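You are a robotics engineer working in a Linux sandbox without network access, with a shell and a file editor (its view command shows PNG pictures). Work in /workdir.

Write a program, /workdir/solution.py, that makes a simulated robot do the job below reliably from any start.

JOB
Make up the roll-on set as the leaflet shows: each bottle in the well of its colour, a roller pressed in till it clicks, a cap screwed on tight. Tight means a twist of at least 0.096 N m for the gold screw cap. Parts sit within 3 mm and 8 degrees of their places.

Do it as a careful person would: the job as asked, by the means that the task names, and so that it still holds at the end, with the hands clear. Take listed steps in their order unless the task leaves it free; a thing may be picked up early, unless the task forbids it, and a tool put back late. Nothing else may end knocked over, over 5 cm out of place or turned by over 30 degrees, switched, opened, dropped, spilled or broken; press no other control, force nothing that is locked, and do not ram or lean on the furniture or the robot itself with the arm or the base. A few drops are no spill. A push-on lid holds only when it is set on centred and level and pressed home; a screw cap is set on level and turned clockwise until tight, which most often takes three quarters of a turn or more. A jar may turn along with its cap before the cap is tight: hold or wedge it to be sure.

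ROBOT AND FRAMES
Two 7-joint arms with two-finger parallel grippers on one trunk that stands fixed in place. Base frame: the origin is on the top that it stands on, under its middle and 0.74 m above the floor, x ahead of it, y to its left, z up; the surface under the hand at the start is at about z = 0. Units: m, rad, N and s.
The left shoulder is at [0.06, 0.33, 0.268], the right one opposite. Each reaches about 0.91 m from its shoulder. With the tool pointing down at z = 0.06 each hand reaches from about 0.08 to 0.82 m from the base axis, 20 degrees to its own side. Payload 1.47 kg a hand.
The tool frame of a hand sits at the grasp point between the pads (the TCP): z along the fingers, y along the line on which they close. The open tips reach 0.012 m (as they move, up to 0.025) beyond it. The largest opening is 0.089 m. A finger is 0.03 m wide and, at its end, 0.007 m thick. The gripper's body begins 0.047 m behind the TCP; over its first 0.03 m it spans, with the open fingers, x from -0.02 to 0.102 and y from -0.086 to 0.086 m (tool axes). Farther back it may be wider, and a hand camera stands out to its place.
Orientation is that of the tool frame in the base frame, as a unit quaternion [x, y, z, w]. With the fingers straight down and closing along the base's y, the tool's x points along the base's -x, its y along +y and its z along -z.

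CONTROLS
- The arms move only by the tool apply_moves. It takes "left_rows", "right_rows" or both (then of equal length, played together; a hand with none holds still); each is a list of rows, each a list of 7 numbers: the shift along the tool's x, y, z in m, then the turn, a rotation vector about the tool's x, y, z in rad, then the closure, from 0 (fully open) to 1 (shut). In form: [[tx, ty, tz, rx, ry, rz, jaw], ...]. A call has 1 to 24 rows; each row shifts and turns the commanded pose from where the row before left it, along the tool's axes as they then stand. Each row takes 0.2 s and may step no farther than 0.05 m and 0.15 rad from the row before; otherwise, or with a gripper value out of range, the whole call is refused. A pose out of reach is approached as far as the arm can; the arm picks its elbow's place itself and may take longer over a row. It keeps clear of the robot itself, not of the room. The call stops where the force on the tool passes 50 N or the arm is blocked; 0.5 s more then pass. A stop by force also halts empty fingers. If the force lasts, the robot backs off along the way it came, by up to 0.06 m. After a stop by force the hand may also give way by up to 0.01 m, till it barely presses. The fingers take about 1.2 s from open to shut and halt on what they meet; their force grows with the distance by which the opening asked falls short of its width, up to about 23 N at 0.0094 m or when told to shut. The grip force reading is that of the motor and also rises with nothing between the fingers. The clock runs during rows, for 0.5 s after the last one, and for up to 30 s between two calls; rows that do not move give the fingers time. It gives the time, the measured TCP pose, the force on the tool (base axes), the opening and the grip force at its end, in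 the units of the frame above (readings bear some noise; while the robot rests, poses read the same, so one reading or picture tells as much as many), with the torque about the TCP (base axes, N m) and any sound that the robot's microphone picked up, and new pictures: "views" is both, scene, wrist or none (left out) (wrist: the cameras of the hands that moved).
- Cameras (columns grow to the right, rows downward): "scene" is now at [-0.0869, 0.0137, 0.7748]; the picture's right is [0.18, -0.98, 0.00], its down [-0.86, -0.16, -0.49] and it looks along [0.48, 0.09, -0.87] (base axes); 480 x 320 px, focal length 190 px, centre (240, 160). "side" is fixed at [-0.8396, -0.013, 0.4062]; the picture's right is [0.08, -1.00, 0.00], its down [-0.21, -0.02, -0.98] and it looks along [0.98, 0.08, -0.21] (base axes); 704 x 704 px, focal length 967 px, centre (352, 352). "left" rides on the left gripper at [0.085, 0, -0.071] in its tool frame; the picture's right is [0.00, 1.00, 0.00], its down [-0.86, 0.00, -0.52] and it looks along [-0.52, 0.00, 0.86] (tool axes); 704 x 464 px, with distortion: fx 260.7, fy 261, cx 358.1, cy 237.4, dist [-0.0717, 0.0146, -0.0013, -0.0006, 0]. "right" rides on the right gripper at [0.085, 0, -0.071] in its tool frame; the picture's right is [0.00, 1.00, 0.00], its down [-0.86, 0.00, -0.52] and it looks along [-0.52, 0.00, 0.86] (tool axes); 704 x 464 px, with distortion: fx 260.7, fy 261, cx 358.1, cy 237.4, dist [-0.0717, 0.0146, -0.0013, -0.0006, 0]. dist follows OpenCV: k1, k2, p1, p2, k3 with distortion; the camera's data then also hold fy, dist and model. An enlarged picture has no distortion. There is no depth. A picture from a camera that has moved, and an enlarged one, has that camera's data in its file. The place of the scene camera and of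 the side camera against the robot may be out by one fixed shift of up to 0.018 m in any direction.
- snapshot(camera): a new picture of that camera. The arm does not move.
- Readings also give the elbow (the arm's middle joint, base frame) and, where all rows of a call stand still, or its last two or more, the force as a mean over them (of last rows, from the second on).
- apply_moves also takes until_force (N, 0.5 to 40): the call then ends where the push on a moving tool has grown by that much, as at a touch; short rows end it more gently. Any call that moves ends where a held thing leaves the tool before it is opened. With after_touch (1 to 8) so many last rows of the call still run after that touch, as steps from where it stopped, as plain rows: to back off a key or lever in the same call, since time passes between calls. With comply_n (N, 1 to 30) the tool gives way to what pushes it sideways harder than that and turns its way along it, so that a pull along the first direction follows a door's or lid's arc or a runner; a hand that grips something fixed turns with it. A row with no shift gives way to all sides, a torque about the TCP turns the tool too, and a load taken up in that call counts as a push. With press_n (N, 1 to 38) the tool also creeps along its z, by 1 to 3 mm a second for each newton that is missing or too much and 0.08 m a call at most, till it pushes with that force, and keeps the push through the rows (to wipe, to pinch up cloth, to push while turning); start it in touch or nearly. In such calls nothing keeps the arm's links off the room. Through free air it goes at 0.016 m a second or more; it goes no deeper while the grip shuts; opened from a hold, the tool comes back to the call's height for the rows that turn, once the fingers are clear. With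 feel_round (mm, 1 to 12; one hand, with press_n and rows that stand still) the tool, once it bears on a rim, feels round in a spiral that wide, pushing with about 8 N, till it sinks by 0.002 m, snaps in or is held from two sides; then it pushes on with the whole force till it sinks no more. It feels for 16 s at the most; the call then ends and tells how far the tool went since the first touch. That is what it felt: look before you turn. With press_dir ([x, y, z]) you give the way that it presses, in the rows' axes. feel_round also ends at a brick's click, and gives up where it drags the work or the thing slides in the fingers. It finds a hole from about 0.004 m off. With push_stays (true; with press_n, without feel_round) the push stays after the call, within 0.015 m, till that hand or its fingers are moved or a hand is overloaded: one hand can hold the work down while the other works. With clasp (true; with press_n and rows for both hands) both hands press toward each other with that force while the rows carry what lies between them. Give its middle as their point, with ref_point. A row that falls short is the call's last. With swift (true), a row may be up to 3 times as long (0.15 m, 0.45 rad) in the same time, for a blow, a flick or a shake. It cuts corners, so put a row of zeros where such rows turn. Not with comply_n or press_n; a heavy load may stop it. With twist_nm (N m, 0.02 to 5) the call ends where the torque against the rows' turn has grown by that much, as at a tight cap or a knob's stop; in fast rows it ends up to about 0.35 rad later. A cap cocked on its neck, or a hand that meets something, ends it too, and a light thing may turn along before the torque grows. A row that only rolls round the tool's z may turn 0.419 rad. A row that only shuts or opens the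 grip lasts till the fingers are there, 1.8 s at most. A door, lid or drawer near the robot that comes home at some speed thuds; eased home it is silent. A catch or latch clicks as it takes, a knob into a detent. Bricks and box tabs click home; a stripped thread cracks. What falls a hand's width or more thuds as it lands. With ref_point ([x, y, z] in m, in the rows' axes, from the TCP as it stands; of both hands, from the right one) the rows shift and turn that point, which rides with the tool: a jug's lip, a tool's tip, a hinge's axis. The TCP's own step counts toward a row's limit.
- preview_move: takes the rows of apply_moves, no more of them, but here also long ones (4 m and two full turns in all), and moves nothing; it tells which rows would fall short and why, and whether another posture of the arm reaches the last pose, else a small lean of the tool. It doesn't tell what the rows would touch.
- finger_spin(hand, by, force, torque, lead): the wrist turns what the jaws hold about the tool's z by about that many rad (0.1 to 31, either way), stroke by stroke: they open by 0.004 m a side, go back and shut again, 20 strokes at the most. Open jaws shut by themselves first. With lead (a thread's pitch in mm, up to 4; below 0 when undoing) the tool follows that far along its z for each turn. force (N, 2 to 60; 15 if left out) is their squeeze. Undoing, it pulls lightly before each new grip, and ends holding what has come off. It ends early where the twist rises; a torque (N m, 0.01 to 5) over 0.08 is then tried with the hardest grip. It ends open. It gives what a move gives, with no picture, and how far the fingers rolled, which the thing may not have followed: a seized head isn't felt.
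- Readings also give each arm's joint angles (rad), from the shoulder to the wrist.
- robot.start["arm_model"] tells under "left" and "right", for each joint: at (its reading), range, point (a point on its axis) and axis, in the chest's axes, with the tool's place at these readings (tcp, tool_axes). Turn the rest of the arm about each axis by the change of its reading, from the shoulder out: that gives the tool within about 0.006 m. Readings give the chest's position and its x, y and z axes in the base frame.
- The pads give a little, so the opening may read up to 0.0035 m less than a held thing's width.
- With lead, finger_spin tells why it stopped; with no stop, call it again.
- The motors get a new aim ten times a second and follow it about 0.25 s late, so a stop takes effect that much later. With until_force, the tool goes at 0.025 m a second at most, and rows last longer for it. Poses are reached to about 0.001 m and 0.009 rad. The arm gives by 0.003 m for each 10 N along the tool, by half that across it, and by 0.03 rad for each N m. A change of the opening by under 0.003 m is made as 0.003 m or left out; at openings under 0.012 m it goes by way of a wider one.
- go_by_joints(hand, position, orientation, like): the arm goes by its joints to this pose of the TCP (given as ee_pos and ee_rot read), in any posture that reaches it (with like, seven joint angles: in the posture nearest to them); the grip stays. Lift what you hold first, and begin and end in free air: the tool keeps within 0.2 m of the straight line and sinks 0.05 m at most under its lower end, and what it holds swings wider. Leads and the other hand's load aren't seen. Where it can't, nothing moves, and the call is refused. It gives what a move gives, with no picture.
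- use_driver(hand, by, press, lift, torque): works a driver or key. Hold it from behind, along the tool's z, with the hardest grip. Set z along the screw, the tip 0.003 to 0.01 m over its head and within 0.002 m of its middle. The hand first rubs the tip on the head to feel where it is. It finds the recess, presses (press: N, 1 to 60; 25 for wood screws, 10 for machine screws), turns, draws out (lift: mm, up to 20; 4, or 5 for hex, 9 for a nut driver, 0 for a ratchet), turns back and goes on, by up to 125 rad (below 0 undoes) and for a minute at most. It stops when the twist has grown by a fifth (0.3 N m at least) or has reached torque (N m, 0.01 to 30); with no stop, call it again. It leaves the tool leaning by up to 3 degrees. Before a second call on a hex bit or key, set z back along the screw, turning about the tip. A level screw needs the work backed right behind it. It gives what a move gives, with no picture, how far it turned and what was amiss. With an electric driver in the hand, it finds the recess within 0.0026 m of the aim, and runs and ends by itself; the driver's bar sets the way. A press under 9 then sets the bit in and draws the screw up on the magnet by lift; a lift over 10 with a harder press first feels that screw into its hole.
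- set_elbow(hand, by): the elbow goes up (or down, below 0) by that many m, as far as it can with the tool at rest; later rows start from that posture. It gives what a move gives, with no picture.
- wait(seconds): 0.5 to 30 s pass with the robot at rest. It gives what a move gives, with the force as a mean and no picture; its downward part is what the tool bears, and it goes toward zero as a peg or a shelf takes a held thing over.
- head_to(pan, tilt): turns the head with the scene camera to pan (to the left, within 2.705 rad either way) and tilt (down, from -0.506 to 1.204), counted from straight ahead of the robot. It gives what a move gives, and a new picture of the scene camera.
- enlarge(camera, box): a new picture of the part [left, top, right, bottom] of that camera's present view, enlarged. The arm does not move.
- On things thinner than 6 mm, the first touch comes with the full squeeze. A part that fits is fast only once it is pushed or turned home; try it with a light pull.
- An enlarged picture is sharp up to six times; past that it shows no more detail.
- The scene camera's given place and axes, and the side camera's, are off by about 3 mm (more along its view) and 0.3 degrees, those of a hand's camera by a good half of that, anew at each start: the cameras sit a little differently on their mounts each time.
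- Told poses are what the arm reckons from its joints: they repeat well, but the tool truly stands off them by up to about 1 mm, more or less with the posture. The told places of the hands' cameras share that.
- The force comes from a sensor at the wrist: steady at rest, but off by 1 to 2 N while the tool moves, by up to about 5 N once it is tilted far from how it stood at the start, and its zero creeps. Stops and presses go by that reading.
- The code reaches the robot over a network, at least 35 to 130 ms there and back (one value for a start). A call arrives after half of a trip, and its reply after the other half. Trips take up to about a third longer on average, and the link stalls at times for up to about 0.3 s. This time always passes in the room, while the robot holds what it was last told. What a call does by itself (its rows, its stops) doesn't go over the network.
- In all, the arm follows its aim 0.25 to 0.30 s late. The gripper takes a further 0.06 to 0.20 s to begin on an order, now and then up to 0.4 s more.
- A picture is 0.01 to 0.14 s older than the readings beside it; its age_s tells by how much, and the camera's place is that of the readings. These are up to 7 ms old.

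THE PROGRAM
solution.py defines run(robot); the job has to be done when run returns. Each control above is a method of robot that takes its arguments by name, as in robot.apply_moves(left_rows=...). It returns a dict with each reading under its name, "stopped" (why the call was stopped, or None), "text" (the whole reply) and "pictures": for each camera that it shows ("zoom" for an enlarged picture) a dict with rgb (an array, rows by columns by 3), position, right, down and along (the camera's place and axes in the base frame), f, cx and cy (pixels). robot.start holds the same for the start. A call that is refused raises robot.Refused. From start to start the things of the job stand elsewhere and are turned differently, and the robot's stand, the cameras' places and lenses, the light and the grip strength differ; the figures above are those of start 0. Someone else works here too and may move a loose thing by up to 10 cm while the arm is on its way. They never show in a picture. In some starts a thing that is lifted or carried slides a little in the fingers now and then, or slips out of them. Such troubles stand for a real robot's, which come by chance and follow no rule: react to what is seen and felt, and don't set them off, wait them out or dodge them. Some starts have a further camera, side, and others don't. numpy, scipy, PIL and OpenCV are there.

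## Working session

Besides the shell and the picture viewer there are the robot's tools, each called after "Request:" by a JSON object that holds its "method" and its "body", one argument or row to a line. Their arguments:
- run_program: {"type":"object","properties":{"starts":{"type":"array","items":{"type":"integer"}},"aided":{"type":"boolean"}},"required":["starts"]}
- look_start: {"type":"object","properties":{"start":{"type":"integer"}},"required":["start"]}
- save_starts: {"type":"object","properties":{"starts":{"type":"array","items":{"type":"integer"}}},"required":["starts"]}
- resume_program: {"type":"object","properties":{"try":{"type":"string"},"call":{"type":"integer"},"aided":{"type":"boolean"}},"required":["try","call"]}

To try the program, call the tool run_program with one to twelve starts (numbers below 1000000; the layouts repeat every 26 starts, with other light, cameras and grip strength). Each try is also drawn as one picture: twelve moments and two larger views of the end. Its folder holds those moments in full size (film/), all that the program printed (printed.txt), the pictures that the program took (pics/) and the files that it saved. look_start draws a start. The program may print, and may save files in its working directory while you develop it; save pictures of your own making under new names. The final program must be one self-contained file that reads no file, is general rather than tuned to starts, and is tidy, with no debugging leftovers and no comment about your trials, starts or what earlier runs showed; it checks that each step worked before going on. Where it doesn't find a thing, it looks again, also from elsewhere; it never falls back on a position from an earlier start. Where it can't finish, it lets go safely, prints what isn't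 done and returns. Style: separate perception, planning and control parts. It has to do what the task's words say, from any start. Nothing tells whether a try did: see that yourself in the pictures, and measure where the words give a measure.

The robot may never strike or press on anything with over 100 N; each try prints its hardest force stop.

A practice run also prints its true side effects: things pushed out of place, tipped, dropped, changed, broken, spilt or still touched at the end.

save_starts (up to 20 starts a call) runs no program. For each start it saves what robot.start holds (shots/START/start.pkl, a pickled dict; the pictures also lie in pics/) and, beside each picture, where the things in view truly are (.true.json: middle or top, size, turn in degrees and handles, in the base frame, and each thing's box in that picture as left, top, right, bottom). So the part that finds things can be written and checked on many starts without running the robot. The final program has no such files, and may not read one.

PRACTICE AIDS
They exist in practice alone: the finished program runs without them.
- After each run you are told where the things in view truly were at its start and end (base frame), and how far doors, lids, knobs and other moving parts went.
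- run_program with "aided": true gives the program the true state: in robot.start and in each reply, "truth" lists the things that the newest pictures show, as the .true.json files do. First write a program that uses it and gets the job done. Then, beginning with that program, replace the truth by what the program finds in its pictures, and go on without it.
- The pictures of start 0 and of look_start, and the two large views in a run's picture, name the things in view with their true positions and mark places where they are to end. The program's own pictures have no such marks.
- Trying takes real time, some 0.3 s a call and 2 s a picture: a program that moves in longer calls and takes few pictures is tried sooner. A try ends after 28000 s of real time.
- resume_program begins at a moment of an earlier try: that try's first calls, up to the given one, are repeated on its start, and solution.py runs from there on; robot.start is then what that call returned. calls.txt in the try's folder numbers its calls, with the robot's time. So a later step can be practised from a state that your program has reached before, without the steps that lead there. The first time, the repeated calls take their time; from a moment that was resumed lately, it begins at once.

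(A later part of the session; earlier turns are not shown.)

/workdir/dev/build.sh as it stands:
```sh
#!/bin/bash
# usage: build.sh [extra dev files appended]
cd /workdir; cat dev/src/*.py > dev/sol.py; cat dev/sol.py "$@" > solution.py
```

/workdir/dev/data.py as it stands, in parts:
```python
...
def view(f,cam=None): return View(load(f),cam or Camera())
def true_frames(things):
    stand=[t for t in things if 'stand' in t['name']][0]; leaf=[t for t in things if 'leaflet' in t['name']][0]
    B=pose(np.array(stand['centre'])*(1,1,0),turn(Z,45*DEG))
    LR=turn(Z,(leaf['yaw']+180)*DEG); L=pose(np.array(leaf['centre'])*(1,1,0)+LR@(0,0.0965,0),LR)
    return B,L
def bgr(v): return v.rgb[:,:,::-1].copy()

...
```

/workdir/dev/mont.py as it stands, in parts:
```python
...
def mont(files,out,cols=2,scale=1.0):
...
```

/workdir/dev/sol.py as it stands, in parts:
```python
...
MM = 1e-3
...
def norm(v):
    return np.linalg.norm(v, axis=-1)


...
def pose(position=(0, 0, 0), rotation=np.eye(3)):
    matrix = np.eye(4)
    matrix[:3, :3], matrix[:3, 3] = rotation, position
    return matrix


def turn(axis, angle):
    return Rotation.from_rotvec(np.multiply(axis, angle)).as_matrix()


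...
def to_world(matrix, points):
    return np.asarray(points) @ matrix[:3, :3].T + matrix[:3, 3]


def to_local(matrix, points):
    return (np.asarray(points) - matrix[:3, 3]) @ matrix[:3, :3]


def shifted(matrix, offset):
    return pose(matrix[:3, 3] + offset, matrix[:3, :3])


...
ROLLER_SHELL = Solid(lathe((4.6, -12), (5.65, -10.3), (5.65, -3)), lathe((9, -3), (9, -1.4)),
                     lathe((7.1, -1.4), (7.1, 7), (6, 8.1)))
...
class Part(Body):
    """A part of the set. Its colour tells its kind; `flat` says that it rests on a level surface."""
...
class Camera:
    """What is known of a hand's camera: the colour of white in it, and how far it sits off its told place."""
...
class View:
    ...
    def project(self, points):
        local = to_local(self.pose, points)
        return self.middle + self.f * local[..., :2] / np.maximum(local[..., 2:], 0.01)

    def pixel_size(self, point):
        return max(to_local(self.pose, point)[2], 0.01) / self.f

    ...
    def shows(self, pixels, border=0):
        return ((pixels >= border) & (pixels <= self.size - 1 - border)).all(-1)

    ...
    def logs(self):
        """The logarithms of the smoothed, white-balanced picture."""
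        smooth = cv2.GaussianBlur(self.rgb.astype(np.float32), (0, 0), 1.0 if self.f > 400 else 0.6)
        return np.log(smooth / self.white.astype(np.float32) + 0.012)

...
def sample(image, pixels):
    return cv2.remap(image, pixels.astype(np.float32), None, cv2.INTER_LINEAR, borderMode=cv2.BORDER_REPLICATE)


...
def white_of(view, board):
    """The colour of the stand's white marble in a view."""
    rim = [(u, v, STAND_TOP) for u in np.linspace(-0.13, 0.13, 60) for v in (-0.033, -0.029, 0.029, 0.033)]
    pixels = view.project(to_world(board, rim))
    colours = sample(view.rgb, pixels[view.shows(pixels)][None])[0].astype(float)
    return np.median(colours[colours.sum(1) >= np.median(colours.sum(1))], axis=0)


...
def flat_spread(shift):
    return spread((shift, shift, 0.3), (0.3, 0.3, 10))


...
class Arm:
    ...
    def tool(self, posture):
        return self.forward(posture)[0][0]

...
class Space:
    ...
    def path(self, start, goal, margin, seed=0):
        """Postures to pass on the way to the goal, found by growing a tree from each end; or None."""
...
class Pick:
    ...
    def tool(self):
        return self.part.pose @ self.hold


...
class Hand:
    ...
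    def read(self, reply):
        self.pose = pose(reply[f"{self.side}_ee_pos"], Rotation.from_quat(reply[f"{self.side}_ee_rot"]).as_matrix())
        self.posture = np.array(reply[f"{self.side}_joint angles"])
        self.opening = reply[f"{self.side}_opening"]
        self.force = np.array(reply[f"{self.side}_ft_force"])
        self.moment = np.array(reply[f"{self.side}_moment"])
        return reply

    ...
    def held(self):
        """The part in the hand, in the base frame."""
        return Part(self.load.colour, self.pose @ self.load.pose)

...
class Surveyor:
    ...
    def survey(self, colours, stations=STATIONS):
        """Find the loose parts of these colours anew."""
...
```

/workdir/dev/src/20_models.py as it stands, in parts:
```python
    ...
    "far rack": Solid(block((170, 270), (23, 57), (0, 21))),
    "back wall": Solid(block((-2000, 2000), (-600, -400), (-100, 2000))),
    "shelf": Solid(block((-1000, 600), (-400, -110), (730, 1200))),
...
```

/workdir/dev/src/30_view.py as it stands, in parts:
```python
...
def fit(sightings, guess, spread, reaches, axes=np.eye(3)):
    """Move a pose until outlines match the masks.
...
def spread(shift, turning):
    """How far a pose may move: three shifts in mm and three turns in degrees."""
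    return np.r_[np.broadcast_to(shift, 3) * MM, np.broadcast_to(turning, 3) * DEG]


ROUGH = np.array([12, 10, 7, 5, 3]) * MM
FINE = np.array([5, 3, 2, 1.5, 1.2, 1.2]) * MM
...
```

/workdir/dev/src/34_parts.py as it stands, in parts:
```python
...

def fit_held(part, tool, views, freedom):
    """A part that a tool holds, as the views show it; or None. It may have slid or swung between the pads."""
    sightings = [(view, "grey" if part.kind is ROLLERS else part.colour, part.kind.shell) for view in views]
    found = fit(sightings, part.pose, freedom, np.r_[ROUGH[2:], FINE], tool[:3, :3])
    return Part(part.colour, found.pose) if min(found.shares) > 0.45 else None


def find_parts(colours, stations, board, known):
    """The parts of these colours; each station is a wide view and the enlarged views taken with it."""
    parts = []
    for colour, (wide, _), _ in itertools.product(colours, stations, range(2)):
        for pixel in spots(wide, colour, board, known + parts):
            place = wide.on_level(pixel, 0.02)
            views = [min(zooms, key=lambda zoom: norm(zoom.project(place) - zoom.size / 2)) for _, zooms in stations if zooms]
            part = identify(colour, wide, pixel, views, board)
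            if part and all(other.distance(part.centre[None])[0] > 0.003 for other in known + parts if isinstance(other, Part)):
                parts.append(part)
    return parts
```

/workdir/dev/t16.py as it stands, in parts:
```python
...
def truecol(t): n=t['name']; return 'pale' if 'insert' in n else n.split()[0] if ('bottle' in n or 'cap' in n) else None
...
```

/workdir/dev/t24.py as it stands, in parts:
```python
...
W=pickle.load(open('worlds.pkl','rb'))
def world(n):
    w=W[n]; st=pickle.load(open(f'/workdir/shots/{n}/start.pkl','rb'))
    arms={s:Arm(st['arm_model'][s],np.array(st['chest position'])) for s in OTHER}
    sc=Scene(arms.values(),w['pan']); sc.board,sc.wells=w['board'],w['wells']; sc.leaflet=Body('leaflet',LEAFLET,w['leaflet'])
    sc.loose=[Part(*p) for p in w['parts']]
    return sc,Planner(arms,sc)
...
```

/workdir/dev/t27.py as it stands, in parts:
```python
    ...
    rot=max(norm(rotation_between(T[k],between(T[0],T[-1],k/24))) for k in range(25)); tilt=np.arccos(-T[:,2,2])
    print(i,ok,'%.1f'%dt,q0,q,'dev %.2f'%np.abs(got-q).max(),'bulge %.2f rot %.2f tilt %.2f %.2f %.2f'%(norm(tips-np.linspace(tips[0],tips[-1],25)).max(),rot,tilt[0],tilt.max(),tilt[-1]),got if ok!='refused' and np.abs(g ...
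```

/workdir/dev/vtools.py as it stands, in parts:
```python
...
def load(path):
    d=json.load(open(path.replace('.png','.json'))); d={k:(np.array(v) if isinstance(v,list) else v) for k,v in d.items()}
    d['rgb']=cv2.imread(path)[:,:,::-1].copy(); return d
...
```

```bash
cd /workdir; export OMP_NUM_THREADS=1 OPENBLAS_NUM_THREADS=1; sed -i 's/"back wall": Solid(block((-2000, 2000), (-600, -400), (-100, 2000)))/"back wall": Solid(block((-2000, 2000), (-600, -345), (-100, 2000)))/' dev/src/20_models.py; dev/build.sh; cd dev; time python t24.py 2>&1 | cut -c1-170
```

```text
 0 parks [7, 2]  rP1.7 rF0.3 lF0.6 rP1.5 lP1.8 lP2.0 rS5.9 rS6.4 rP1.2 rP1.4 lP1.6 lP1.6 t5.5
   shift pale at [0.394 0.31  0.007] tilt 83 pitch 75 lean 8 width 18 open 30 cost 5.9 x-1
   shift pale at [ 0.168 -0.157  0.009] tilt 100 pitch 100 lean 15 width 24 open 36 cost 6.4 x-0
 1 parks [7, 2]  rF0.2 rF0.2 lF0.5 lF0.6 lP1.7 rP4.6 rS4.7 lS6.5 lP1.5 lP1.8 rP3.2 rS5.4 t8.7
   pass pale at [ 0.112 -0.215  0.009] tilt 101 pitch 90 lean 18 width 11 open 22 cost 4.6 x-1
   shift pale at [0.448 0.258 0.018] tilt 100 pitch 95 lean 6 width 24 open 36 cost 6.5 x+0
   shift gold at [ 0.166 -0.034  0.022] tilt 90 pitch 90 lean 15 width 26 open 38 cost 5.4 x-1
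 2 parks [7, 2]  rF0.4 rS5.1 lF0.5 rF0.3 lP1.7 lP1.8 lP1.9 lS5.4 rP1.5 lP1.9 rP3.4 rS5.0 t8.1
   shift pale at [0.531 0.35  0.018] tilt 100 pitch 105 lean 5 width 18 open 30 cost 5.4 x+1
   pass gold at [ 0.016 -0.156  0.013] tilt 90 pitch 90 lean 15 width 26 open 38 cost 3.4 x-1
 3 parks [7, 2]  rF0.2 rF0.3 lP2.1 rP1.7 rP2.4 rP3.0 rS4.7 lP1.5 rP1.7 lP3.2 lS5.3 t7.6
   NONE pale [([0.512, 0.321, 0.018], 101)]
   pass gold at [0.545 0.348 0.022] tilt 90 pitch 90 lean 15 width 26 open 38 cost 3.2 x-1
   shift gold at [ 0.076 -0.061  0.022] tilt 90 pitch 75 lean 15 width 26 open 38 cost 5.3 x+1
 4 parks [7, 2]  rF0.2 rF0.2 lP1.7 rF0.6 rP1.3 lP1.7 rP2.7 rP2.8 lP1.8 lP2.0 rP2.3 lP2.5 t7.3
 5 parks [7, 4]  rP1.5 lP4.5 lF0.5 rP1.5 lP2.1 lP3.7 lS5.7 rS6.2 lP1.5 lP1.6 rP1.7 rP3.0 t7.0
   pass green at [0.111 0.014 0.014] tilt 90 pitch 120 lean 30 width 28 open 40 cost 4.5 x-1
   pass pale at [0.514 0.376 0.009] tilt 100 pitch 90 lean 18 width 11 open 22 cost 3.7 x-1
   shift pale at [ 0.329 -0.067  0.011] tilt 67 pitch 60 lean 8 width 18 open 30 cost 5.7 x-1
   shift pale at [ 0.109 -0.107  0.018] tilt 101 pitch 100 lean 15 width 24 open 36 cost 6.2 x-0
 6 parks [7, 2]  rP1.4 rF0.2 lP1.6 rP1.5 lF0.7 lP1.6 lP3.0 rP4.1 lF0.8 lP1.5 lP1.6 rS4.9 t6.0
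   pass pale at [ 0.082 -0.184  0.009] tilt 101 pitch 90 lean 18 width 11 open 22 cost 4.1 x-1
 7 parks [7, 2]  rF0.2 lP4.5 lP1.9 rP1.5 lP1.6 rP1.7 rP1.7 lP1.8 rP1.3 lP1.5 lP1.5 rP1.6 t7.6
   pass green at [0.08  0.067 0.014] tilt 90 pitch 120 lean 30 width 28 open 40 cost 4.5 x-1
 8 parks [7, 4]  rP1.5 lP1.7 lP1.6 lF0.7 lP1.7 rP1.7 lP1.8 rP3.4 lP1.5 lP1.8 lP1.9 rS4.8 t7.9
   pass pale at [ 0.274 -0.129  0.009] tilt 100 pitch 90 lean 18 width 11 open 22 cost 3.4 x-1
 9 parks [7, 2]  rF0.3 rP3.7 lS5.3 lP1.6 rP1.4 lP1.7 rP2.7 lS5.3 lP1.7 lP2.7 rS4.4 rS6.1 t13.0
   pass green at [ 0.09  -0.207  0.014] tilt 90 pitch 105 lean 15 width 28 open 40 cost 3.7 x-1
   shift blue at [0.632 0.253 0.014] tilt 90 pitch 90 lean 0 width 28 open 40 cost 5.3 x-1
   shift gold at [ 0.101 -0.029  0.022] tilt 90 pitch 95 lean 15 width 32 open 48 cost 6.1 x+0
10 parks [7, 2]  rP2.2 rP1.9 lF0.5 rF0.5 lP1.8 lP1.8 lP2.0 lP3.4 lP1.6 lP2.1 lP2.7 rP3.2 t7.5
   pass pale at [0.425 0.344 0.009] tilt 101 pitch 90 lean 18 width 11 open 22 cost 3.4 x-1
11 parks [7, 2]  rF0.6 rF0.2 rP1.9 rS5.7 lF0.7 rP1.6 lP1.9 rP3.2 lP1.5 lP1.5 rP2.5 rS4.9 t7.7
   shift purple at [0.523 0.16  0.033] tilt 59 pitch 60 lean 38 width 28 open 40 cost 5.7 x-1
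12 parks [7, 4]  rF0.5 lP1.7 lP2.3 rP1.5 lP1.8 lP2.0 rP2.8 rS6.2 lP1.6 lP1.6 rP3.5 lS4.9 t9.1
   shift pale at [ 0.22  -0.033  0.018] tilt 101 pitch 100 lean 1 width 24 open 36 cost 6.2 x+0
   pass gold at [ 0.162 -0.246  0.013] tilt 90 pitch 90 lean 15 width 26 open 38 cost 3.5 x-1
13 parks [7, 2]  rP2.0 rF0.2 lP1.9 lF0.5 rP1.8 lP2.0 lP3.7 rP1.2 rP2.3 lP2.6 lP3.4 t7.9
   pass pale at [0.547 0.202 0.009] tilt 100 pitch 90 lean 18 width 11 open 22 cost 3.7 x-1
   NONE pale [([0.197, 0.009, 0.018], 100)]
   pass gold at [0.426 0.34  0.017] tilt 114 pitch 90 lean 25 width 26 open 38 cost 3.4 x-1
14 parks [7, 2]  rP1.7 rF0.2 lF0.6 rF0.6 rP1.5 rP2.0 rP3.8 lS4.7 lP1.5 lP2.4 rS4.7 rS5.2 t19.6
   pass pale at [ 0.11  -0.087  0.018] tilt 101 pitch 90 lean 18 width 11 open 22 cost 3.8 x-1
15 parks [7, 4]  rS4.5 rS5.7 lP1.7 rS4.5 lP2.0 lP2.0 rP3.2 lS6.4 lP1.5 lP2.0 rP2.3 rP3.2 t9.6
   shift green at [0.131 0.012 0.014] tilt 90 pitch 75 lean 15 width 28 open 50 cost 5.7 x+1
   pass pale at [0.196 0.045 0.009] tilt 100 pitch 90 lean 18 width 11 open 22 cost 3.2 x-1
   shift pale at [ 0.341 -0.065  0.009] tilt 100 pitch 99 lean 15 width 24 open 36 cost 6.4 x-0
   pass gold at [ 0.054 -0.2    0.016] tilt 180 pitch 165 lean 15 width 26 open 38 cost 3.2 x-0
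16 parks [7, 2]  rP1.9 rF0.3 lP1.8 rP1.7 rP1.3 rP1.3 rP1.6 lP3.3 lP1.6 lP2.1 lP2.5 t9.7
   pass pale at [0.511 0.166 0.009] tilt 100 pitch 90 lean 18 width 11 open 22 cost 3.3 x-1
   NONE gold [([0.058, 0.018, 0.013], 90)]
17 parks [7, 2]  rF0.2 rP2.6 lP2.1 lF1.0 lP1.7 lP1.7 rP3.1 rP3.5 lP1.8 lP2.1 lP3.0 lS5.7 t8.3
   pass pale at [0.127 0.064 0.009] tilt 100 pitch 90 lean 18 width 11 open 22 cost 3.5 x-1
   shift gold at [ 0.092 -0.047  0.022] tilt 90 pitch 105 lean 15 width 26 open 44 cost 5.7 x+1
18 parks [7, 2]  rP1.3 rP2.6 lF0.6 rP1.5 rP1.4 rP1.7 rP2.8 lS4.8 rP1.4 lP1.5 lP2.2 rP2.6 t7.6
19 parks [7, 4]  rF0.5 rF0.6 lP1.9 rP1.5 lP1.7 lP1.8 lP2.1 rS5.6 lP1.6 rP1.8 lP1.9 lS4.8 t7.9
   shift pale at [ 0.135 -0.063  0.018] tilt 100 pitch 105 lean 5 width 18 open 30 cost 5.6 x+1
20 parks [7, 4]  rS5.5 rS5.2 lF0.5 rF0.5 rP1.7 lP1.8 lP1.5 lP2.2 rP3.1 rS6.1 t13.4
   shift red at [ 0.294 -0.167  0.014] tilt 90 pitch 90 lean 0 width 28 open 45 cost 5.5 x-1
   NONE pale [([0.075, -0.027, 0.009], 100), ([0.141, -0.077, 0.024], 11)]
   NONE pale [([0.141, -0.077, 0.024], 11)]
   shift gold at [ 0.107 -0.252  0.022] tilt 90 pitch 90 lean 30 width 32 open 44 cost 6.1 x+0
21 parks [7, 2]  rF0.2 lP2.2 lF0.5 rP2.1 lP1.9 lP2.0 rS6.7 rS6.9 lF1.5 lP1.8 lP2.3 lP2.7 t8.0
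   shift pale at [ 0.319 -0.012  0.009] tilt 100 pitch 104 lean 7 width 18 open 31 cost 6.7 x-1
   shift pale at [0.4   0.009 0.011] tilt 70 pitch 80 lean 11 width 24 open 36 cost 6.9 x+0
22 parks [7, 2]  rP1.9 lP2.0 lP1.7 rP1.8 rP1.4 lP2.0 rS4.9 lS5.0 lP1.8 lP2.0 lP2.8 rS4.4 t9.4
23 parks [7, 2]  rP1.7 rP2.2 lP1.8 rF0.5 lP1.6 lP1.9 lP1.9 lP1.8 rP1.9 lP2.1 lP2.8 t9.0
24 parks [7, 2]  rP1.6 rP4.0 lP1.8 rF0.6 lP1.6 rP1.8 rP2.1 lP1.5 lP1.6 lP1.8 lP1.8 t9.8
   pass green at [ 0.048 -0.222  0.014] tilt 90 pitch 105 lean 15 width 28 open 40 cost 4.0 x-1
25 parks [7, 2]  rP1.3 rF0.3 lF0.5 rP1.4 rP1.7 lP1.7 lP2.4 rS5.4 lP1.6 rS4.2 rP2.4 lS5.5 t20.3
   shift pale at [ 0.134 -0.161  0.018] tilt 100 pitch 120 lean 20 width 18 open 30 cost 5.4 x-1
   shift gold at [0.51  0.319 0.022] tilt 90 pitch 90 lean 0 width 32 open 44 cost 5.5 x-0
real	7m33.305s
user	13m35.995s
sys	0m14.940s
```

```bash
cd /workdir/dev; cat mont.py; cat > t34.py <<'EOF'
from t24 import *
cases=[(3,(0.512,0.321,0.018)),(13,(0.197,0.009,0.018)),(16,(0.058,0.018,0.013)),(20,(0.075,-0.027,0.009)),(20,(0.141,-0.077,0.024)),(5,(0.109,-0.107,0.018))]
ims=[]
for n,p in cases:
    sc,P=world(n); p=np.array(p); th,log=survey(n)
    best=[]
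    for e in log:
        v=view(e['file'])
        px=v.project(p)
        if v.f>400 and v.shows(px,60): best.append((norm(px-v.size/2)/v.f-v.f*1e-5,e['file'],v))
    best.sort(key=lambda b:b[0])
    for b in best[:2]:
        im=bgr(b[2]); cv2.circle(im,tuple(b[2].project(p).astype(int)),3,(0,0,255),-1); cv2.putText(im,str(n),(10,40),0,1.2,(0,255,0),2); ims.append(cv2.resize(im,(352,232)))
    print(n,'board uv',to_local(sc.board,p).round(3),'pan',W[n]['pan'],'origin uv',to_local(sc.board,np.zeros(3)).round(3))
while len(ims)%4: ims.append(ims[0]*0)
cv2.imwrite('m1.png',np.vstack([np.hstack(ims[i:i+4]) for i in range(0,len(ims),4)]))
EOF
python t34.py
```

```text
import sys,cv2,numpy as np
def mont(files,out,cols=2,scale=1.0):
    ims=[cv2.imread(f) if isinstance(f,str) else f for f in files]
    ims=[cv2.resize(i,None,fx=scale,fy=scale,interpolation=cv2.INTER_AREA if scale<1 else cv2.INTER_CUBIC) for i in ims]
    h=max(i.shape[0] for i in ims);w=max(i.shape[1] for i in ims)
    rows=(len(ims)+cols-1)//cols
    M=np.zeros((rows*h,cols*w,3),np.uint8)
    for k,i in enumerate(ims):
        M[k//cols*h:k//cols*h+i.shape[0],k%cols*w:k%cols*w+i.shape[1]]=i
    cv2.imwrite(out,M)
if __name__=='__main__':
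    mont(sys.argv[4:],sys.argv[1],int(sys.argv[2]),float(sys.argv[3]))
3 board uv [0.254 0.01  0.018] pan 0.066 origin uv [-0.335  0.144  0.   ]
13 board uv [-0.189  0.013  0.018] pan 0.115 origin uv [-0.335  0.146  0.   ]
16 board uv [-0.282  0.117  0.013] pan 0.274 origin uv [-0.336  0.145  0.   ]
20 board uv [-0.201  0.123  0.009] pan -0.047 origin uv [-0.234  0.195 -0.   ]
20 board uv [-0.189  0.041  0.024] pan -0.047 origin uv [-0.234  0.195 -0.   ]
5 board uv [-0.284  0.042  0.018] pan -0.003 origin uv [-0.285  0.194 -0.   ]
```

View /workdir/dev/m1.png

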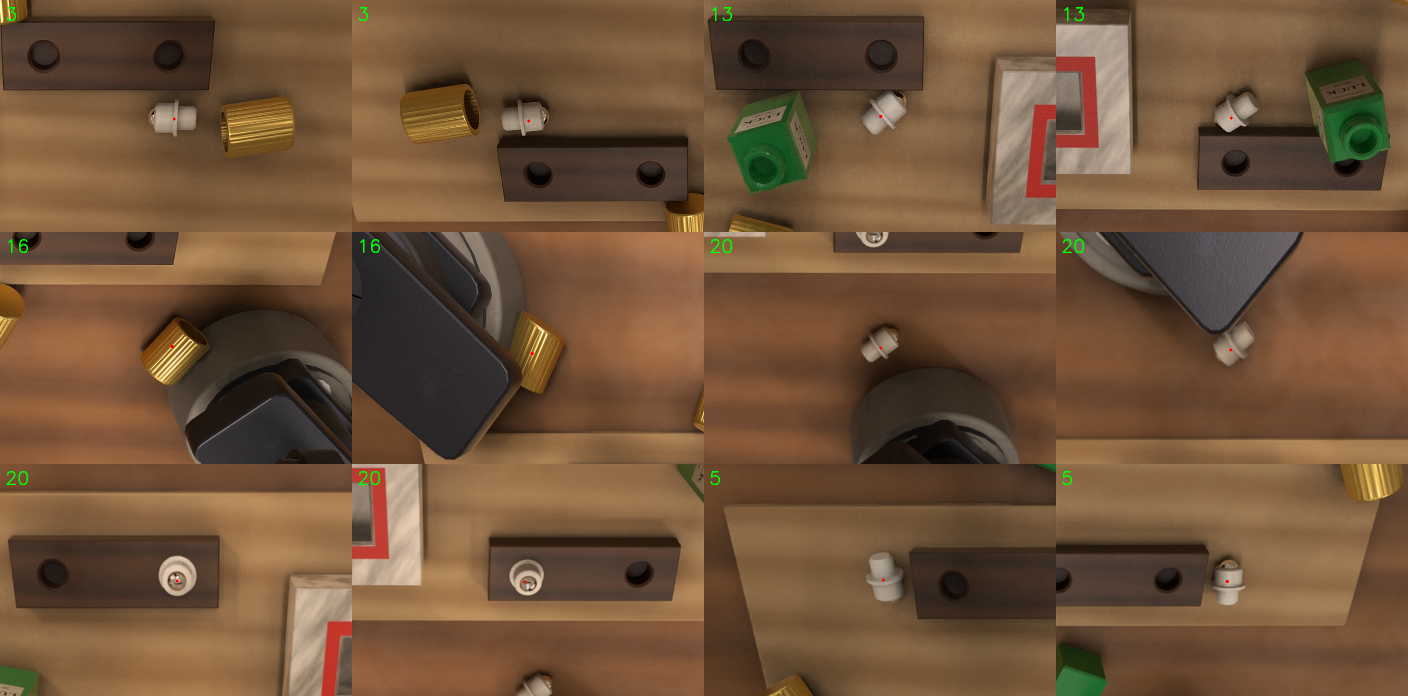

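```bash
cd /workdir; for s in 0 1 2 4; do echo == $s; grep -n "left the\|thud" runs/034_start$s/events.txt | cut -c1-190 | head -14; done; grep -n "left the tool" runs/034_start4/trace.txt | cut -c1-330; grep -n -i "slid\|slip" runs/034_start*/printed.txt | head
```

```text
== 0
== 1
== 2
== 4
82:#318 t413 r705   apply_moves:  ['heard: thud']
83:#319 t416 r708 SETBACK the pale roller left the left hand ['attempt', 'press_roller', 'fetch', 'take_up', 'bring', 'travel', 'go', 'settle']
102:#419 t519 r928   apply_moves:  ['heard: thud']
104:#424 t534 r955 SETBACK the pale roller left the left hand ['attempt', 'press_roller', 'fetch', 'pass_on', 'meet', 'travel', 'go', 'settle']
266:#849 t1285 r2200   apply_moves: stopped in row 5 (left hand): the held thing left the tool; the commanded pose is now the measured one 
267:#849 t1285 r2200 SETBACK the gold cap left the left hand ['attempt', 'screw_cap', 'fetch', 'take_up', 'slide', 'settle']
361:#1139 t1781 r3118   go_by_joints: stopped (left hand): the held thing left the tool; the commanded pose is now the measured one ['heard: thud']
362:#1139 t1781 r3118 SETBACK the gold cap left the left hand ['attempt', 'screw_cap', 'fetch', 'pass_on', 'meet', 'bring', 'travel', '<genexpr>', 'go', 'settle']
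481:849 1284.9 apply_moves left {'left_rows': [0.0, -0.0, -0.08, 0.0, 0.0, 0.0, 7, 1.0]} -> [0.1162, -0.0755, 0.0896] [1.19, 0.178, 0.19, 2.231, 0.105, 0.965, 0.428] [0.7, -0.6, 0.7] 0.0 stopped in row 5 (left hand): the held thing left the tool; the commanded pose is now the measured one
681:1139 1780.8 go_by_joints left {'position': [0.278, 0.491, 0.154], 'like': [0.463, -0.784, -0.655, 2.831, -0.99, 1.355, -0.645]} -> [0.2515, 0.2259, 0.1182] [1.215, -1.396, -0.915, 3.07, -0.974, 1.312, -2.393] [0.4, -0.6, 0.5] 0.0 stopped (left hand): the held thing left the tool; the commanded pose is now the measured one
```

```bash
cd /workdir; sed -n 836,850p runs/034_start4/calls.txt | cut -c1-150;  grep -n "^84[0-9] \|^113[0-9] " runs/034_start4/trace.txt | cut -c1-260; sed -n '258,266p;352,361p' runs/034_start4/events.txt | cut -c1-200; grep -c taken runs/034_start*/events.txt; tail -30 runs/034_start4/printed.txt | cut -c1-200
```

```text
836 1263.6 s enlarge
837 1263.7 s enlarge
838 1263.8 s enlarge
839 1263.8 s enlarge
840 1263.9 s enlarge
841 1267.9 s apply_moves
842 1274.0 s go_by_joints
843 1275.7 s go_by_joints
844 1277.8 s go_by_joints
845 1277.9 s enlarge
846 1279.7 s apply_moves
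847 1282.3 s apply_moves
848 1283.5 s apply_moves
849 1284.9 s apply_moves
850 1286.4 s wait
474:841 1267.9 apply_moves left {'left_rows': [0.0, 0.0, 0.0, 0.0, 0.0, 0.0, 1, 0.57]} -> [0.4953, 0.219, 0.3201] [0.222, -0.105, 0.024, 1.894, 0.005, 1.351, -0.548] [0.5, -0.8, 0.4] 0.0381 
475:842 1274.0 go_by_joints right {'position': [0.32, -0.18, 0.33], 'like': [1.029, -0.664, -0.354, 2.287, -0.216, 1.49, -2.902]} -> [0.3197, -0.1804, 0.3299] [1.03, -0.667, -0.354, 2.29, -0.218, 1.489, -2.901] [0.5, 0.7, -0.1] 0.0378 
476:843 1275.7 go_by_joints left {'position': [0.275, 0.065, 0.169], 'like': [0.891, -0.315, -0.011, 2.529, 0.016, 0.986, -0.098]} -> [0.2738, 0.0652, 0.1679] [0.862, -0.318, 0.019, 2.534, 0.028, 0.983, -0.105] [0.3, -1.1, 0.3] 0.0381 
477:844 1277.8 go_by_joints left {'position': [0.121, -0.08, 0.117], 'like': [1.228, 0.142, 0.138, 2.183, 0.118, 1.051, 0.422]} -> [0.1219, -0.0795, 0.1162] [1.201, 0.141, 0.166, 2.185, 0.11, 1.047, 0.428] [0.6, -1.1, 0.4] 0.0381 
478:846 1279.7 apply_moves left {'left_rows': [0.001, 0.0008, 0.0297, 0.001, -0.0005, 0.0048, 2, 0.57]} -> [0.1159, -0.0749, 0.0883] [1.204, 0.178, 0.175, 2.234, 0.11, 0.962, 0.433] [0.8, -0.6, 0.4] 0.0381 
479:847 1282.3 apply_moves left {'left_rows': [0.0, 0.0, 0.05, 0.0, 0.0, 0.0, 2, 0.57], 'until_force': 4} -> [0.1074, -0.0651, 0.0393] [1.21, 0.258, 0.185, 2.302, 0.106, 0.815, 0.438] [0.8, -0.7, 0.5] 0.0381 
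480:848 1283.5 apply_moves left {'left_rows': [0.0, 0.0, 0.0, 0.0, 0.0, 0.0, 1, 1.0]} -> [0.1074, -0.0651, 0.0392] [1.21, 0.26, 0.187, 2.3, 0.105, 0.815, 0.433] [0.7, -0.8, 0.5] 0.0253 
481:849 1284.9 apply_moves left {'left_rows': [0.0, -0.0, -0.08, 0.0, 0.0, 0.0, 7, 1.0]} -> [0.1162, -0.0755, 0.0896] [1.19, 0.178, 0.19, 2.231, 0.105, 0.965, 0.428] [0.7, -0.6, 0.7] 0.0 stopped in row 5 (left hand): the held thing left the tool; the commanded
674:1131 1766.4 apply_moves left {'left_rows': [0.0, 0.0, 0.0, 0.0, 0.0, 0.0, 1, 0.57]} -> [0.4955, 0.2194, 0.3196] [0.387, -0.105, -0.131, 1.892, -0.012, 1.351, -0.532] [0.1, -0.1, 0.7] 0.0371 
675:1132 1769.9 go_by_joints left {'position': [0.166, 0.16, 0.11], 'like': [1.735, -1.216, -0.854, 3.032, -0.827, 1.289, -2.898]} -> [0.1656, 0.1597, 0.1103] [1.765, -1.236, -0.874, 3.028, -0.85, 1.312, -2.878] [0.6, -0.7, 1.1] 0.0371 
676:1134 1771.0 apply_moves left {'left_rows': [-0.0003, -0.0002, 0.03, 0.0, 0.0004, 0.0061, 2, 0.57]} -> [0.1655, 0.1598, 0.0801] [1.794, -1.206, -1.038, 3.061, -1.014, 1.251, -2.829] [0.5, -0.3, 0.4] 0.0371 
677:1135 1773.6 apply_moves left {'left_rows': [0.0, -0.0, 0.05, 0.0, 0.0, 0.0, 2, 0.57], 'until_force': 4} -> [0.1668, 0.1601, 0.0307] [1.855, -1.016, -1.309, 3.082, -1.274, 1.037, -2.761] [0.6, -0.5, 0.6] 0.0371 
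678:1136 1775.0 apply_moves left {'left_rows': [0.0, 0.0, 0.0, 0.0, 0.0, 0.0, 1, 1.0]} -> [0.1666, 0.1599, 0.0306] [1.855, -1.016, -1.309, 3.082, -1.276, 1.035, -2.759] [0.3, -0.6, 0.6] 0.0256 
679:1137 1777.0 apply_moves left {'left_rows': [-0.0, 0.0, -0.08, 0.0, 0.0, 0.0, 7, 1.0]} -> [0.1663, 0.1601, 0.1101] [1.799, -1.278, -0.909, 3.023, -0.887, 1.354, -2.847] [0.6, -0.6, 0.5] 0.0256 
680:1138 1778.4 apply_moves right {'right_rows': [0.0, 0.0, 0.0, 0.0, 0.0, 0.0, 1, 0.59]} -> [0.2674, -0.0057, 0.32] [0.887, -0.321, 0.098, 2.101, 0.033, 1.36, 1.761] [0.1, 1.1, 0.0] 0.0365 
681:1139 1780.8 go_by_joints left {'position': [0.278, 0.491, 0.154], 'like': [0.463, -0.784, -0.655, 2.831, -0.99, 1.355, -0.645]} -> [0.2515, 0.2259, 0.1182] [1.215, -1.396, -0.915, 3.07, -0.974, 1.312, -2.393] [0.4, -0.6, 0.5] 0.0 stopped (left hand): the h
#811 t1233 r2122   finger_spin: the twist at the wrist rose to the torque asked for 
#811 t1233 r2122    spin (0.035, True) [ 0.6  0.3 -8.6]
#813 t1236 r2126    twist 0.01
#813 t1236 r2126 SETBACK the cap on the blue bottle did not get tight ['attempt', 'screw_cap']
#840 t1263 r2176 surveyed [('pale', [0.093, -0.169, 0.009], 101, 1), ('gold', [0.169, 0.141, 0.013], 90, 1), ('gold', [0.091, -0.044, 0.022], 90, 1)]
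#840 t1263 r2176 checkpoint 840 call 840
#840 t1263 r2176 STEP screw_cap purple
#840 t1263 r2177  pick gold cap left pass [ 0.091 -0.044  0.022] tilt 90 flat 1 cost 1.9 open 38 pitch 105 lean 15
#849 t1285 r2200   apply_moves: stopped in row 5 (left hand): the held thing left the tool; the commanded pose is now the measured one 
#1103 t1736 r3036   finger_spin: the twist at the wrist rose to the torque asked for 
#1103 t1736 r3036    spin (0.14, True) [-0.4 -0.3 -7.4]
#1105 t1739 r3041    twist 0.01
#1105 t1739 r3041 SETBACK the cap on the purple bottle did not get tight ['attempt', 'screw_cap']
#1130 t1762 r3092 surveyed [('pale', [0.093, -0.169, 0.009], 101, 1), ('gold', [0.169, 0.141, 0.013], 90, 1)]
#1130 t1762 r3092 checkpoint 1130 call 1130
#1130 t1762 r3092 STEP screw_cap red
#1130 t1762 r3093  pick gold cap left pass [0.169 0.141 0.013] tilt 90 flat 1 cost 2.1 open 38 pitch 90 lean 0
#1137 t1777 r3110   taken 0.0256
#1139 t1781 r3118   go_by_joints: stopped (left hand): the held thing left the tool; the commanded pose is now the measured one ['heard: thud']
runs/034_start0/events.txt:14
runs/034_start1/events.txt:23
runs/034_start2/events.txt:15
runs/034_start4/events.txt:24
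#585 Setback: there is no clear way for the right arm
#629 Setback: there is no clear way for the right arm
#673 Setback: there is no clear way for the right arm
#744 Setback: the cap on the red bottle did not get tight
#813 Setback: the cap on the blue bottle did not get tight
#849 Setback: the gold cap left the left hand
#951 Setback: the gold cap did not go into its place
#1042 Setback: the gold cap did not go into its place
#1105 Setback: the cap on the purple bottle did not get tight
#1139 Setback: the gold cap left the left hand
#1254 Setback: the gold cap did not go into its place
#1343 Setback: the gold cap did not go into its place
#1429 Setback: the gold cap did not go into its place
#1445 Setback: there is no clear way for the right arm
#1454 Setback: there is no clear way for the right arm
#1463 Setback: there is no clear way for the right arm
#1551 Setback: no gold cap was found
#1558 Setback: the right arm was stopped: stopped (right hand): the arm was blocked (forearm on something outside); the commanded pose is now the measured one
#1559 Setback: the right arm was stopped: stopped (right hand): the arm was blocked (forearm on something outside); the commanded pose is now the measured one
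#1560 Setback: the right arm was stopped: stopped (right hand): the arm was blocked (forearm on something outside); the commanded pose is now the measured one
#1565 Setback: the right arm was stopped: stopped (right hand): the arm was blocked; the commanded pose is now the measured one
#1568 Setback: the right arm was stopped: stopped (right hand): the arm was blocked (forearm on something outside); the commanded pose is now the measured one
#1572 Setback: the right arm was stopped: stopped (right hand): the arm was blocked (forearm on something outside); the commanded pose is now the measured one
#1574 Setback: the right arm was stopped: stopped (right hand): the arm was blocked (forearm on something outside); the commanded pose is now the measured one
#1574 Setback: there is no room to lay the gold cap down
#1665 Setback: no gold cap was found
#1764 Setback: the gold cap did not go into its place
#1852 Setback: the gold cap did not go into its place
Not done - red: cap; green: roller, cap; blue: cap; purple: cap
real 5299 s
```

```bash
cd /workdir/dev; cat held.py; cat t33.py; cat t23.py
```

```text
from data import *
import os
def cases(d):
    d='/workdir/runs/'+d
    H=pickle.load(open(d+'/held.pkl','rb')); files=sorted(glob.glob(d+'/pics/*_zoom.json'),key=lambda f:int(os.path.basename(f).split('_')[0]))
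    J=[json.load(open(f)) for f in files]; k=0; out=[]
    for h in H:
        own=[s for s in OTHER if np.allclose(h['poses'][s],h['tool'])][0]
        passing=norm(h['poses']['left'][:3,3]-h['poses']['right'][:3,3])<0.15
        s=OTHER[own] if passing else own; eye=(h['poses'][s]@CAMERA_MOUNT)[:3,3]
        while norm(np.array(J[k]['position'])-eye)>0.0015: k+=1
        v=view(files[k][:-4]+'png',Camera(*h['cams'][s])); v.file=files[k]; k+=1
        v.screens=[Body('f',fingers(h['openings'][x]),h['poses'][x]) for x in ([own,s] if passing else [own])]
        h['view']=v; h['passing']=passing; h['all']=(out[-1]['all'] if h['views']==2 else [])+[v]; h['run']=d.split('/')[-1]; out.append(h)
    return out
from held import *
d='/workdir/runs/034_start1'
files=sorted(glob.glob(d+'/pics/*_zoom.json'),key=lambda f:int(os.path.basename(f).split('_')[0]))
H=pickle.load(open(d+'/held.pkl','rb')); cam=Camera(*H[0]['cams']['left'])
c=np.array([0.2365,-0.218,0.013]); ims=[]; seen=[]
for f in files:
    j=json.load(open(f)); n=int(os.path.basename(f).split('_')[0])
    p=np.array(j['position'])
    if norm(p-c)<0.25 and all(norm(p-q)>0.02 for q in seen):
        v=view(f[:-4]+'png',cam)
        if not v.shows(v.project(c),50): continue
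        seen.append(p); part=identify('gold',v,v.project(c),[v],pose((0.339,0.134,0),turn(Z,45*DEG)))
        print(n,p,part and (part.centre,part.axis,mouth_evidence(v,part.pose),unit(to_local(part.pose,v.eye))[2])); ims.append(bgr(v))
d='/workdir/runs/034_start4'
files=sorted(glob.glob(d+'/pics/*_zoom.json'),key=lambda f:int(os.path.basename(f).split('_')[0])); c=np.array([0.269,0.196,0.012]); seen=[]; r=[]
for f in files[:140]:
    v=view(f[:-4]+'png',cam)
    if v.shows(v.project(c),120) and all(norm(v.eye-q)>0.02 for q in seen) and v.f>900:
        seen.append(v.eye); x,y=v.project(c).astype(int); h=int(0.025/v.pixel_size(c)); r.append(cv2.resize(bgr(v)[max(y-h,0):y+h,max(x-h,0):x+h],(464,464))); print(f,v.eye)
mont(ims[:4]+r[:4],'m1.png',4,0.5)
from data import *
from t16 import truecol
import time,multiprocessing
cv2.setNumThreads(1)
def one(n):
    T,S=survey(n); B,L=true_frames(T); t0=time.time()
    wide=[e for e in S if e['kind']=='wide']
    cams={e['side']:Camera(white_of(view(e['file']),B)) for e in wide[:2]}
    for e in S:
        if e['kind']=='fingers': cams[e['side']].offset=camera_offset(view(e['file'],cams[e['side']]),e['thing'])[0]
    st=[]
    for e in S:
        if e['kind']=='wide': st.append((view(e['file'],cams[e['side']]),[]))
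        elif e['kind']=='zoom': st[-1][1].append(view(e['file'],cams[e['side']]))
    V=[w for w,_ in st]
    board,wells=find_stand(V[0]); board=refine_stand(V,board,wells).pose; lf=find_leaflet(V,board)
    pan=pickle.load(open(f'/workdir/shots/{n}/start.pkl','rb'))['head pan, tilt'][0]
    known=[Body('stand',FURNITURE['stand'],board),lf,Body('mast',MAST,pose(rotation=turn(Z,pan)))]+[Body('f',ARM_FOOT,pose((0.06,s*0.33,0))) for s in (-1,1)]
    parts=find_parts(list(KIND_OF_COLOUR),st,board,known); out=[]; rec=[]; keep=list(parts)
    for t in T:
        c=truecol(t)
        if not c: continue
        cand=[p for p in parts if p.colour==c and norm(p.centre-t['centre'])<0.012]
        if not cand: out.append('%d MISSING %s %s'%(n,t['name'],t['centre'])); continue
        p=cand[0]; parts.remove(p); e=(p.centre-t['centre'])*1e3; tilt=angle_between(p.axis,Z)/DEG
        rec.append((c,e,tilt-t['tilt']))
        if norm(e)>3 or abs(tilt-t['tilt'])>3 or not p.flat: out.append('%d  %s %s %s tilt %.0f/%d %s'%(n,c,t['centre'],e.round(1),tilt,t['tilt'],p.flat))
    for p in parts: out.append('%d EXTRA %s %s'%(n,p.name,p.centre.round(3)))
    return out,rec,dict(board=board,wells=wells,leaflet=lf.pose,pan=pan,parts=[(p.colour,p.pose,p.flat) for p in keep],t=time.time()-t0)
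if __name__=='__main__':
    R=[];W=[]
    for out,rec,w in multiprocessing.Pool(2).imap(one,[int(a) for a in sys.argv[1:]] or range(26)): out and print('\n'.join(out)); R+=rec; W.append(w)
    if len(W)==26: pickle.dump(W,open('worlds.pkl','wb'))
    for k in (BOTTLES,ROLLERS,CAPS):
        r=[x for x in R if KIND_OF_COLOUR[x[0]] is k]; E=np.array([x[1] for x in r]); print(k.name,len(r),E.mean(0),E.std(0),'tilt',np.std([x[2] for x in r]).round(1))
    print(max(w['t'] for w in W))
```

```bash
cd /workdir; export OMP_NUM_THREADS=1 OPENBLAS_NUM_THREADS=1; python - <<'EOF'
import re
p='dev/src/34_parts.py'; s=open(p).read()
a=s.index('def fit_held'); b=s.index('def find_parts')
s=s[:a]+'''def fit_held(part, tool, views, freedom):
    """A part that a tool holds, as far as the views show it. It may have swung or slid down between the pads."""
    sightings = [(view, part.colour, part.kind.shell) for view in views]
    down = tool[:3, 1] * tool[2, 1] - Z
    best, most = part, 0.45
    for slide in np.array([0, 4, 8]) * MM:
        found = fit(sightings, shifted(part.pose, slide * down), freedom, np.r_[ROUGH[2:], FINE], tool[:3, :3])
        if min(found.shares) > most:
            best, most = Part(part.colour, found.pose), min(found.shares) + 0.06
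    return best


'''+s[b:]
open(p,'w').write(s)
p='dev/src/30_view.py'; s=open(p).read()
s=re.sub(r'    "grey": .*\n','',s); open(p,'w').write(s)
EOF
dev/build.sh; cd dev; cat > t35.py <<'EOF'
from held import *
import multiprocessing
def one(d):
    out=[]
    for h in cases(d):
        part=Part(h['colour'],h['pose']); t=h['truth']
        if not t: continue
        fr=spread((2.5, 1.5, 2.5), (1, 6, 1)) if h['passing'] else spread((0.5, 0.3, 2), (0.5, 1, 0.5))
        got=fit_held(part,h['tool'],h['all'],fr); A=h['tool'][:3,:3]
        tr=(np.array(t['centre'])+(0,0,0.0013)-part.centre)@A*1e3; g=(got.centre-part.centre)@A*1e3
        out.append((d[-1],h['n'],part.kind.name,h['passing'],h['views'],got is part,tr,g,h['view'].file.split('/')[-1]))
    return out
if __name__=='__main__':
    R=sum(multiprocessing.Pool(2).map(one,sys.argv[1:]),[])
    for k in ('bottle','roller','cap'):
        for ps in (True,False):
            r=[x for x in R if x[2]==k and x[3]==ps]
            if not r: continue
            E=np.array([x[7]-x[6] for x in r]); T=np.array([x[6] for x in r])
            print(k,'pass' if ps else 'own',len(r),'unseen',sum(x[5] for x in r),'prior',T.mean(0).round(1),T.std(0).round(1),'fit',E.mean(0).round(1),E.std(0).round(1))
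    for x in R:
        if norm(x[7]-x[6])>2.6 or norm(x[6])>3.5: print(*x[:6],x[6].round(1),x[7].round(1),x[8])
EOF
python t35.py 034_start0 034_start1 034_start2 034_start4
```

```text
bottle pass 8 unseen 0 prior [-0.1  0.4 -1. ] [0.5 0.4 0.3] fit [ 0.4 -0.1  0.7] [0.4 0.8 0.4]
bottle own 16 unseen 0 prior [-0.5 -0.2 -0.7] [0.7 0.4 1.8] fit [0.4 0.1 1.1] [0.6 0.4 0.5]
roller pass 41 unseen 2 prior [-0.9 -0.1 -0.7] [0.8 0.4 0.6] fit [-0.4 -0.3  0.3] [0.6 0.5 0.6]
roller own 16 unseen 1 prior [-0.2 -0.1 -0.4] [0.7 0.4 0.9] fit [ 0.4 -0.   0.4] [0.6 0.4 0.7]
cap pass 26 unseen 0 prior [-0.8 -0.3 -0.7] [0.6 0.4 0.5] fit [ 1.7  0.6 -0.1] [0.3 0.5 0.9]
cap own 20 unseen 0 prior [ 0.2 -0.1 -1.8] [0.8 0.4 0.5] fit [-0.1  0.   1.4] [0.6 0.4 0.6]
0 448 cap True 1 False [-0.5 -0.1 -0.3] [ 0.5  0.3 -2.9] 504_zoom.json
0 450 cap True 2 False [-0.5 -0.1 -0.3] [ 0.7  0.4 -2.6] 506_zoom.json
1 89 bottle False 1 False [ 0.9 -0.2  5.8] [0.2 0.3 7.3] 102_zoom.json
1 474 cap True 1 False [ 0.4 -0.9 -1. ] [ 2.4 -0.   0.4] 522_zoom.json
1 486 cap False 1 False [ 1.5 -0.3 -2.1] [ 0.3 -0.2  0.2] 537_zoom.json
1 622 cap False 1 False [ 1.4 -0.6 -3. ] [ 0.3  0.1 -0.4] 680_zoom.json
4 717 cap True 2 False [-1.  -0.2 -1. ] [ 0.8  1.6 -0.5] 825_zoom.json
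```

```bash
cd /workdir/dev; export OMP_NUM_THREADS=1 OPENBLAS_NUM_THREADS=1; cat > t36.py <<'EOF'
from held import *
from t16 import truecol
def crop(v,c):
    x,y=v.project(c).astype(int); h=int(0.016/v.pixel_size(c)); return cv2.resize(bgr(v)[max(y-h,0):y+h,max(x-h,0):x+h],(110,110))
def ev(v,at):
    angles=np.linspace(0,2*np.pi,12,endpoint=False)
    disc=np.array([(r*np.cos(a),r*np.sin(a),11*MM) for r in np.array([0.8,1.8,2.8])*MM for a in angles])
    L=sample(v.logs(),v.project(to_world(at,disc))[None])[0]
    return np.ptp(np.percentile(L.mean(1),(10,90)))
ims=[]
def add(v,c,tilt,n):
    at=fit([(v,'pale',ROLLER_SHELL)],pose(c),flat_spread(3),FINE)
    up=at.share; dn=fit([(v,'pale',ROLLER_SHELL)],pose(c,turn(X,np.pi)),flat_spread(3),FINE).share
    e=ev(v,at.pose); im=crop(v,c); cv2.putText(im,'%d %d %.2f'%(n,tilt,e),(2,12),0,0.42,(0,255,0),1); cv2.putText(im,'%.2f %.2f'%(up,dn),(2,105),0,0.42,(0,255,255),1); ims.append(im)
for n in range(26):
    T,S=survey(n); B,L=true_frames(T)
    R=[t for t in T if truecol(t)=='pale' and (t['tilt']<25 or t['tilt']>155)]
    if not R: continue
    wide=[e for e in S if e['kind']=='wide']; cams={e['side']:Camera(white_of(view(e['file']),B)) for e in wide[:2]}
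    for t in R:
        k=0
        for e in S:
            if e['kind']!='zoom': continue
            v=view(e['file'],cams[e['side']])
            if v.shows(v.project(t['centre']),120) and k<3: add(v,np.array(t['centre']),t['tilt'],n); k+=1
d='/workdir/runs/034_start4'; H=pickle.load(open(d+'/held.pkl','rb'))
files=sorted(glob.glob(d+'/pics/*_zoom.json'),key=lambda f:int(os.path.basename(f).split('_')[0]))
for c,lo,hi in (((0.269,0.196,0.012),170,240),((0.315,0.33,0.012),250,320),((0.496,0.22,0.021),360,430)):
    c=np.array(c)
    for f in files:
        if lo<int(os.path.basename(f).split('_')[0])<hi:
            v=view(f[:-4]+'png',Camera(*H[0]['cams']['left']))
            if v.shows(v.project(c),120): add(v,c,180,99)
mont(ims,'m1.png',10,1.0)
EOF
python t36.py
```

```text
(no output)
```

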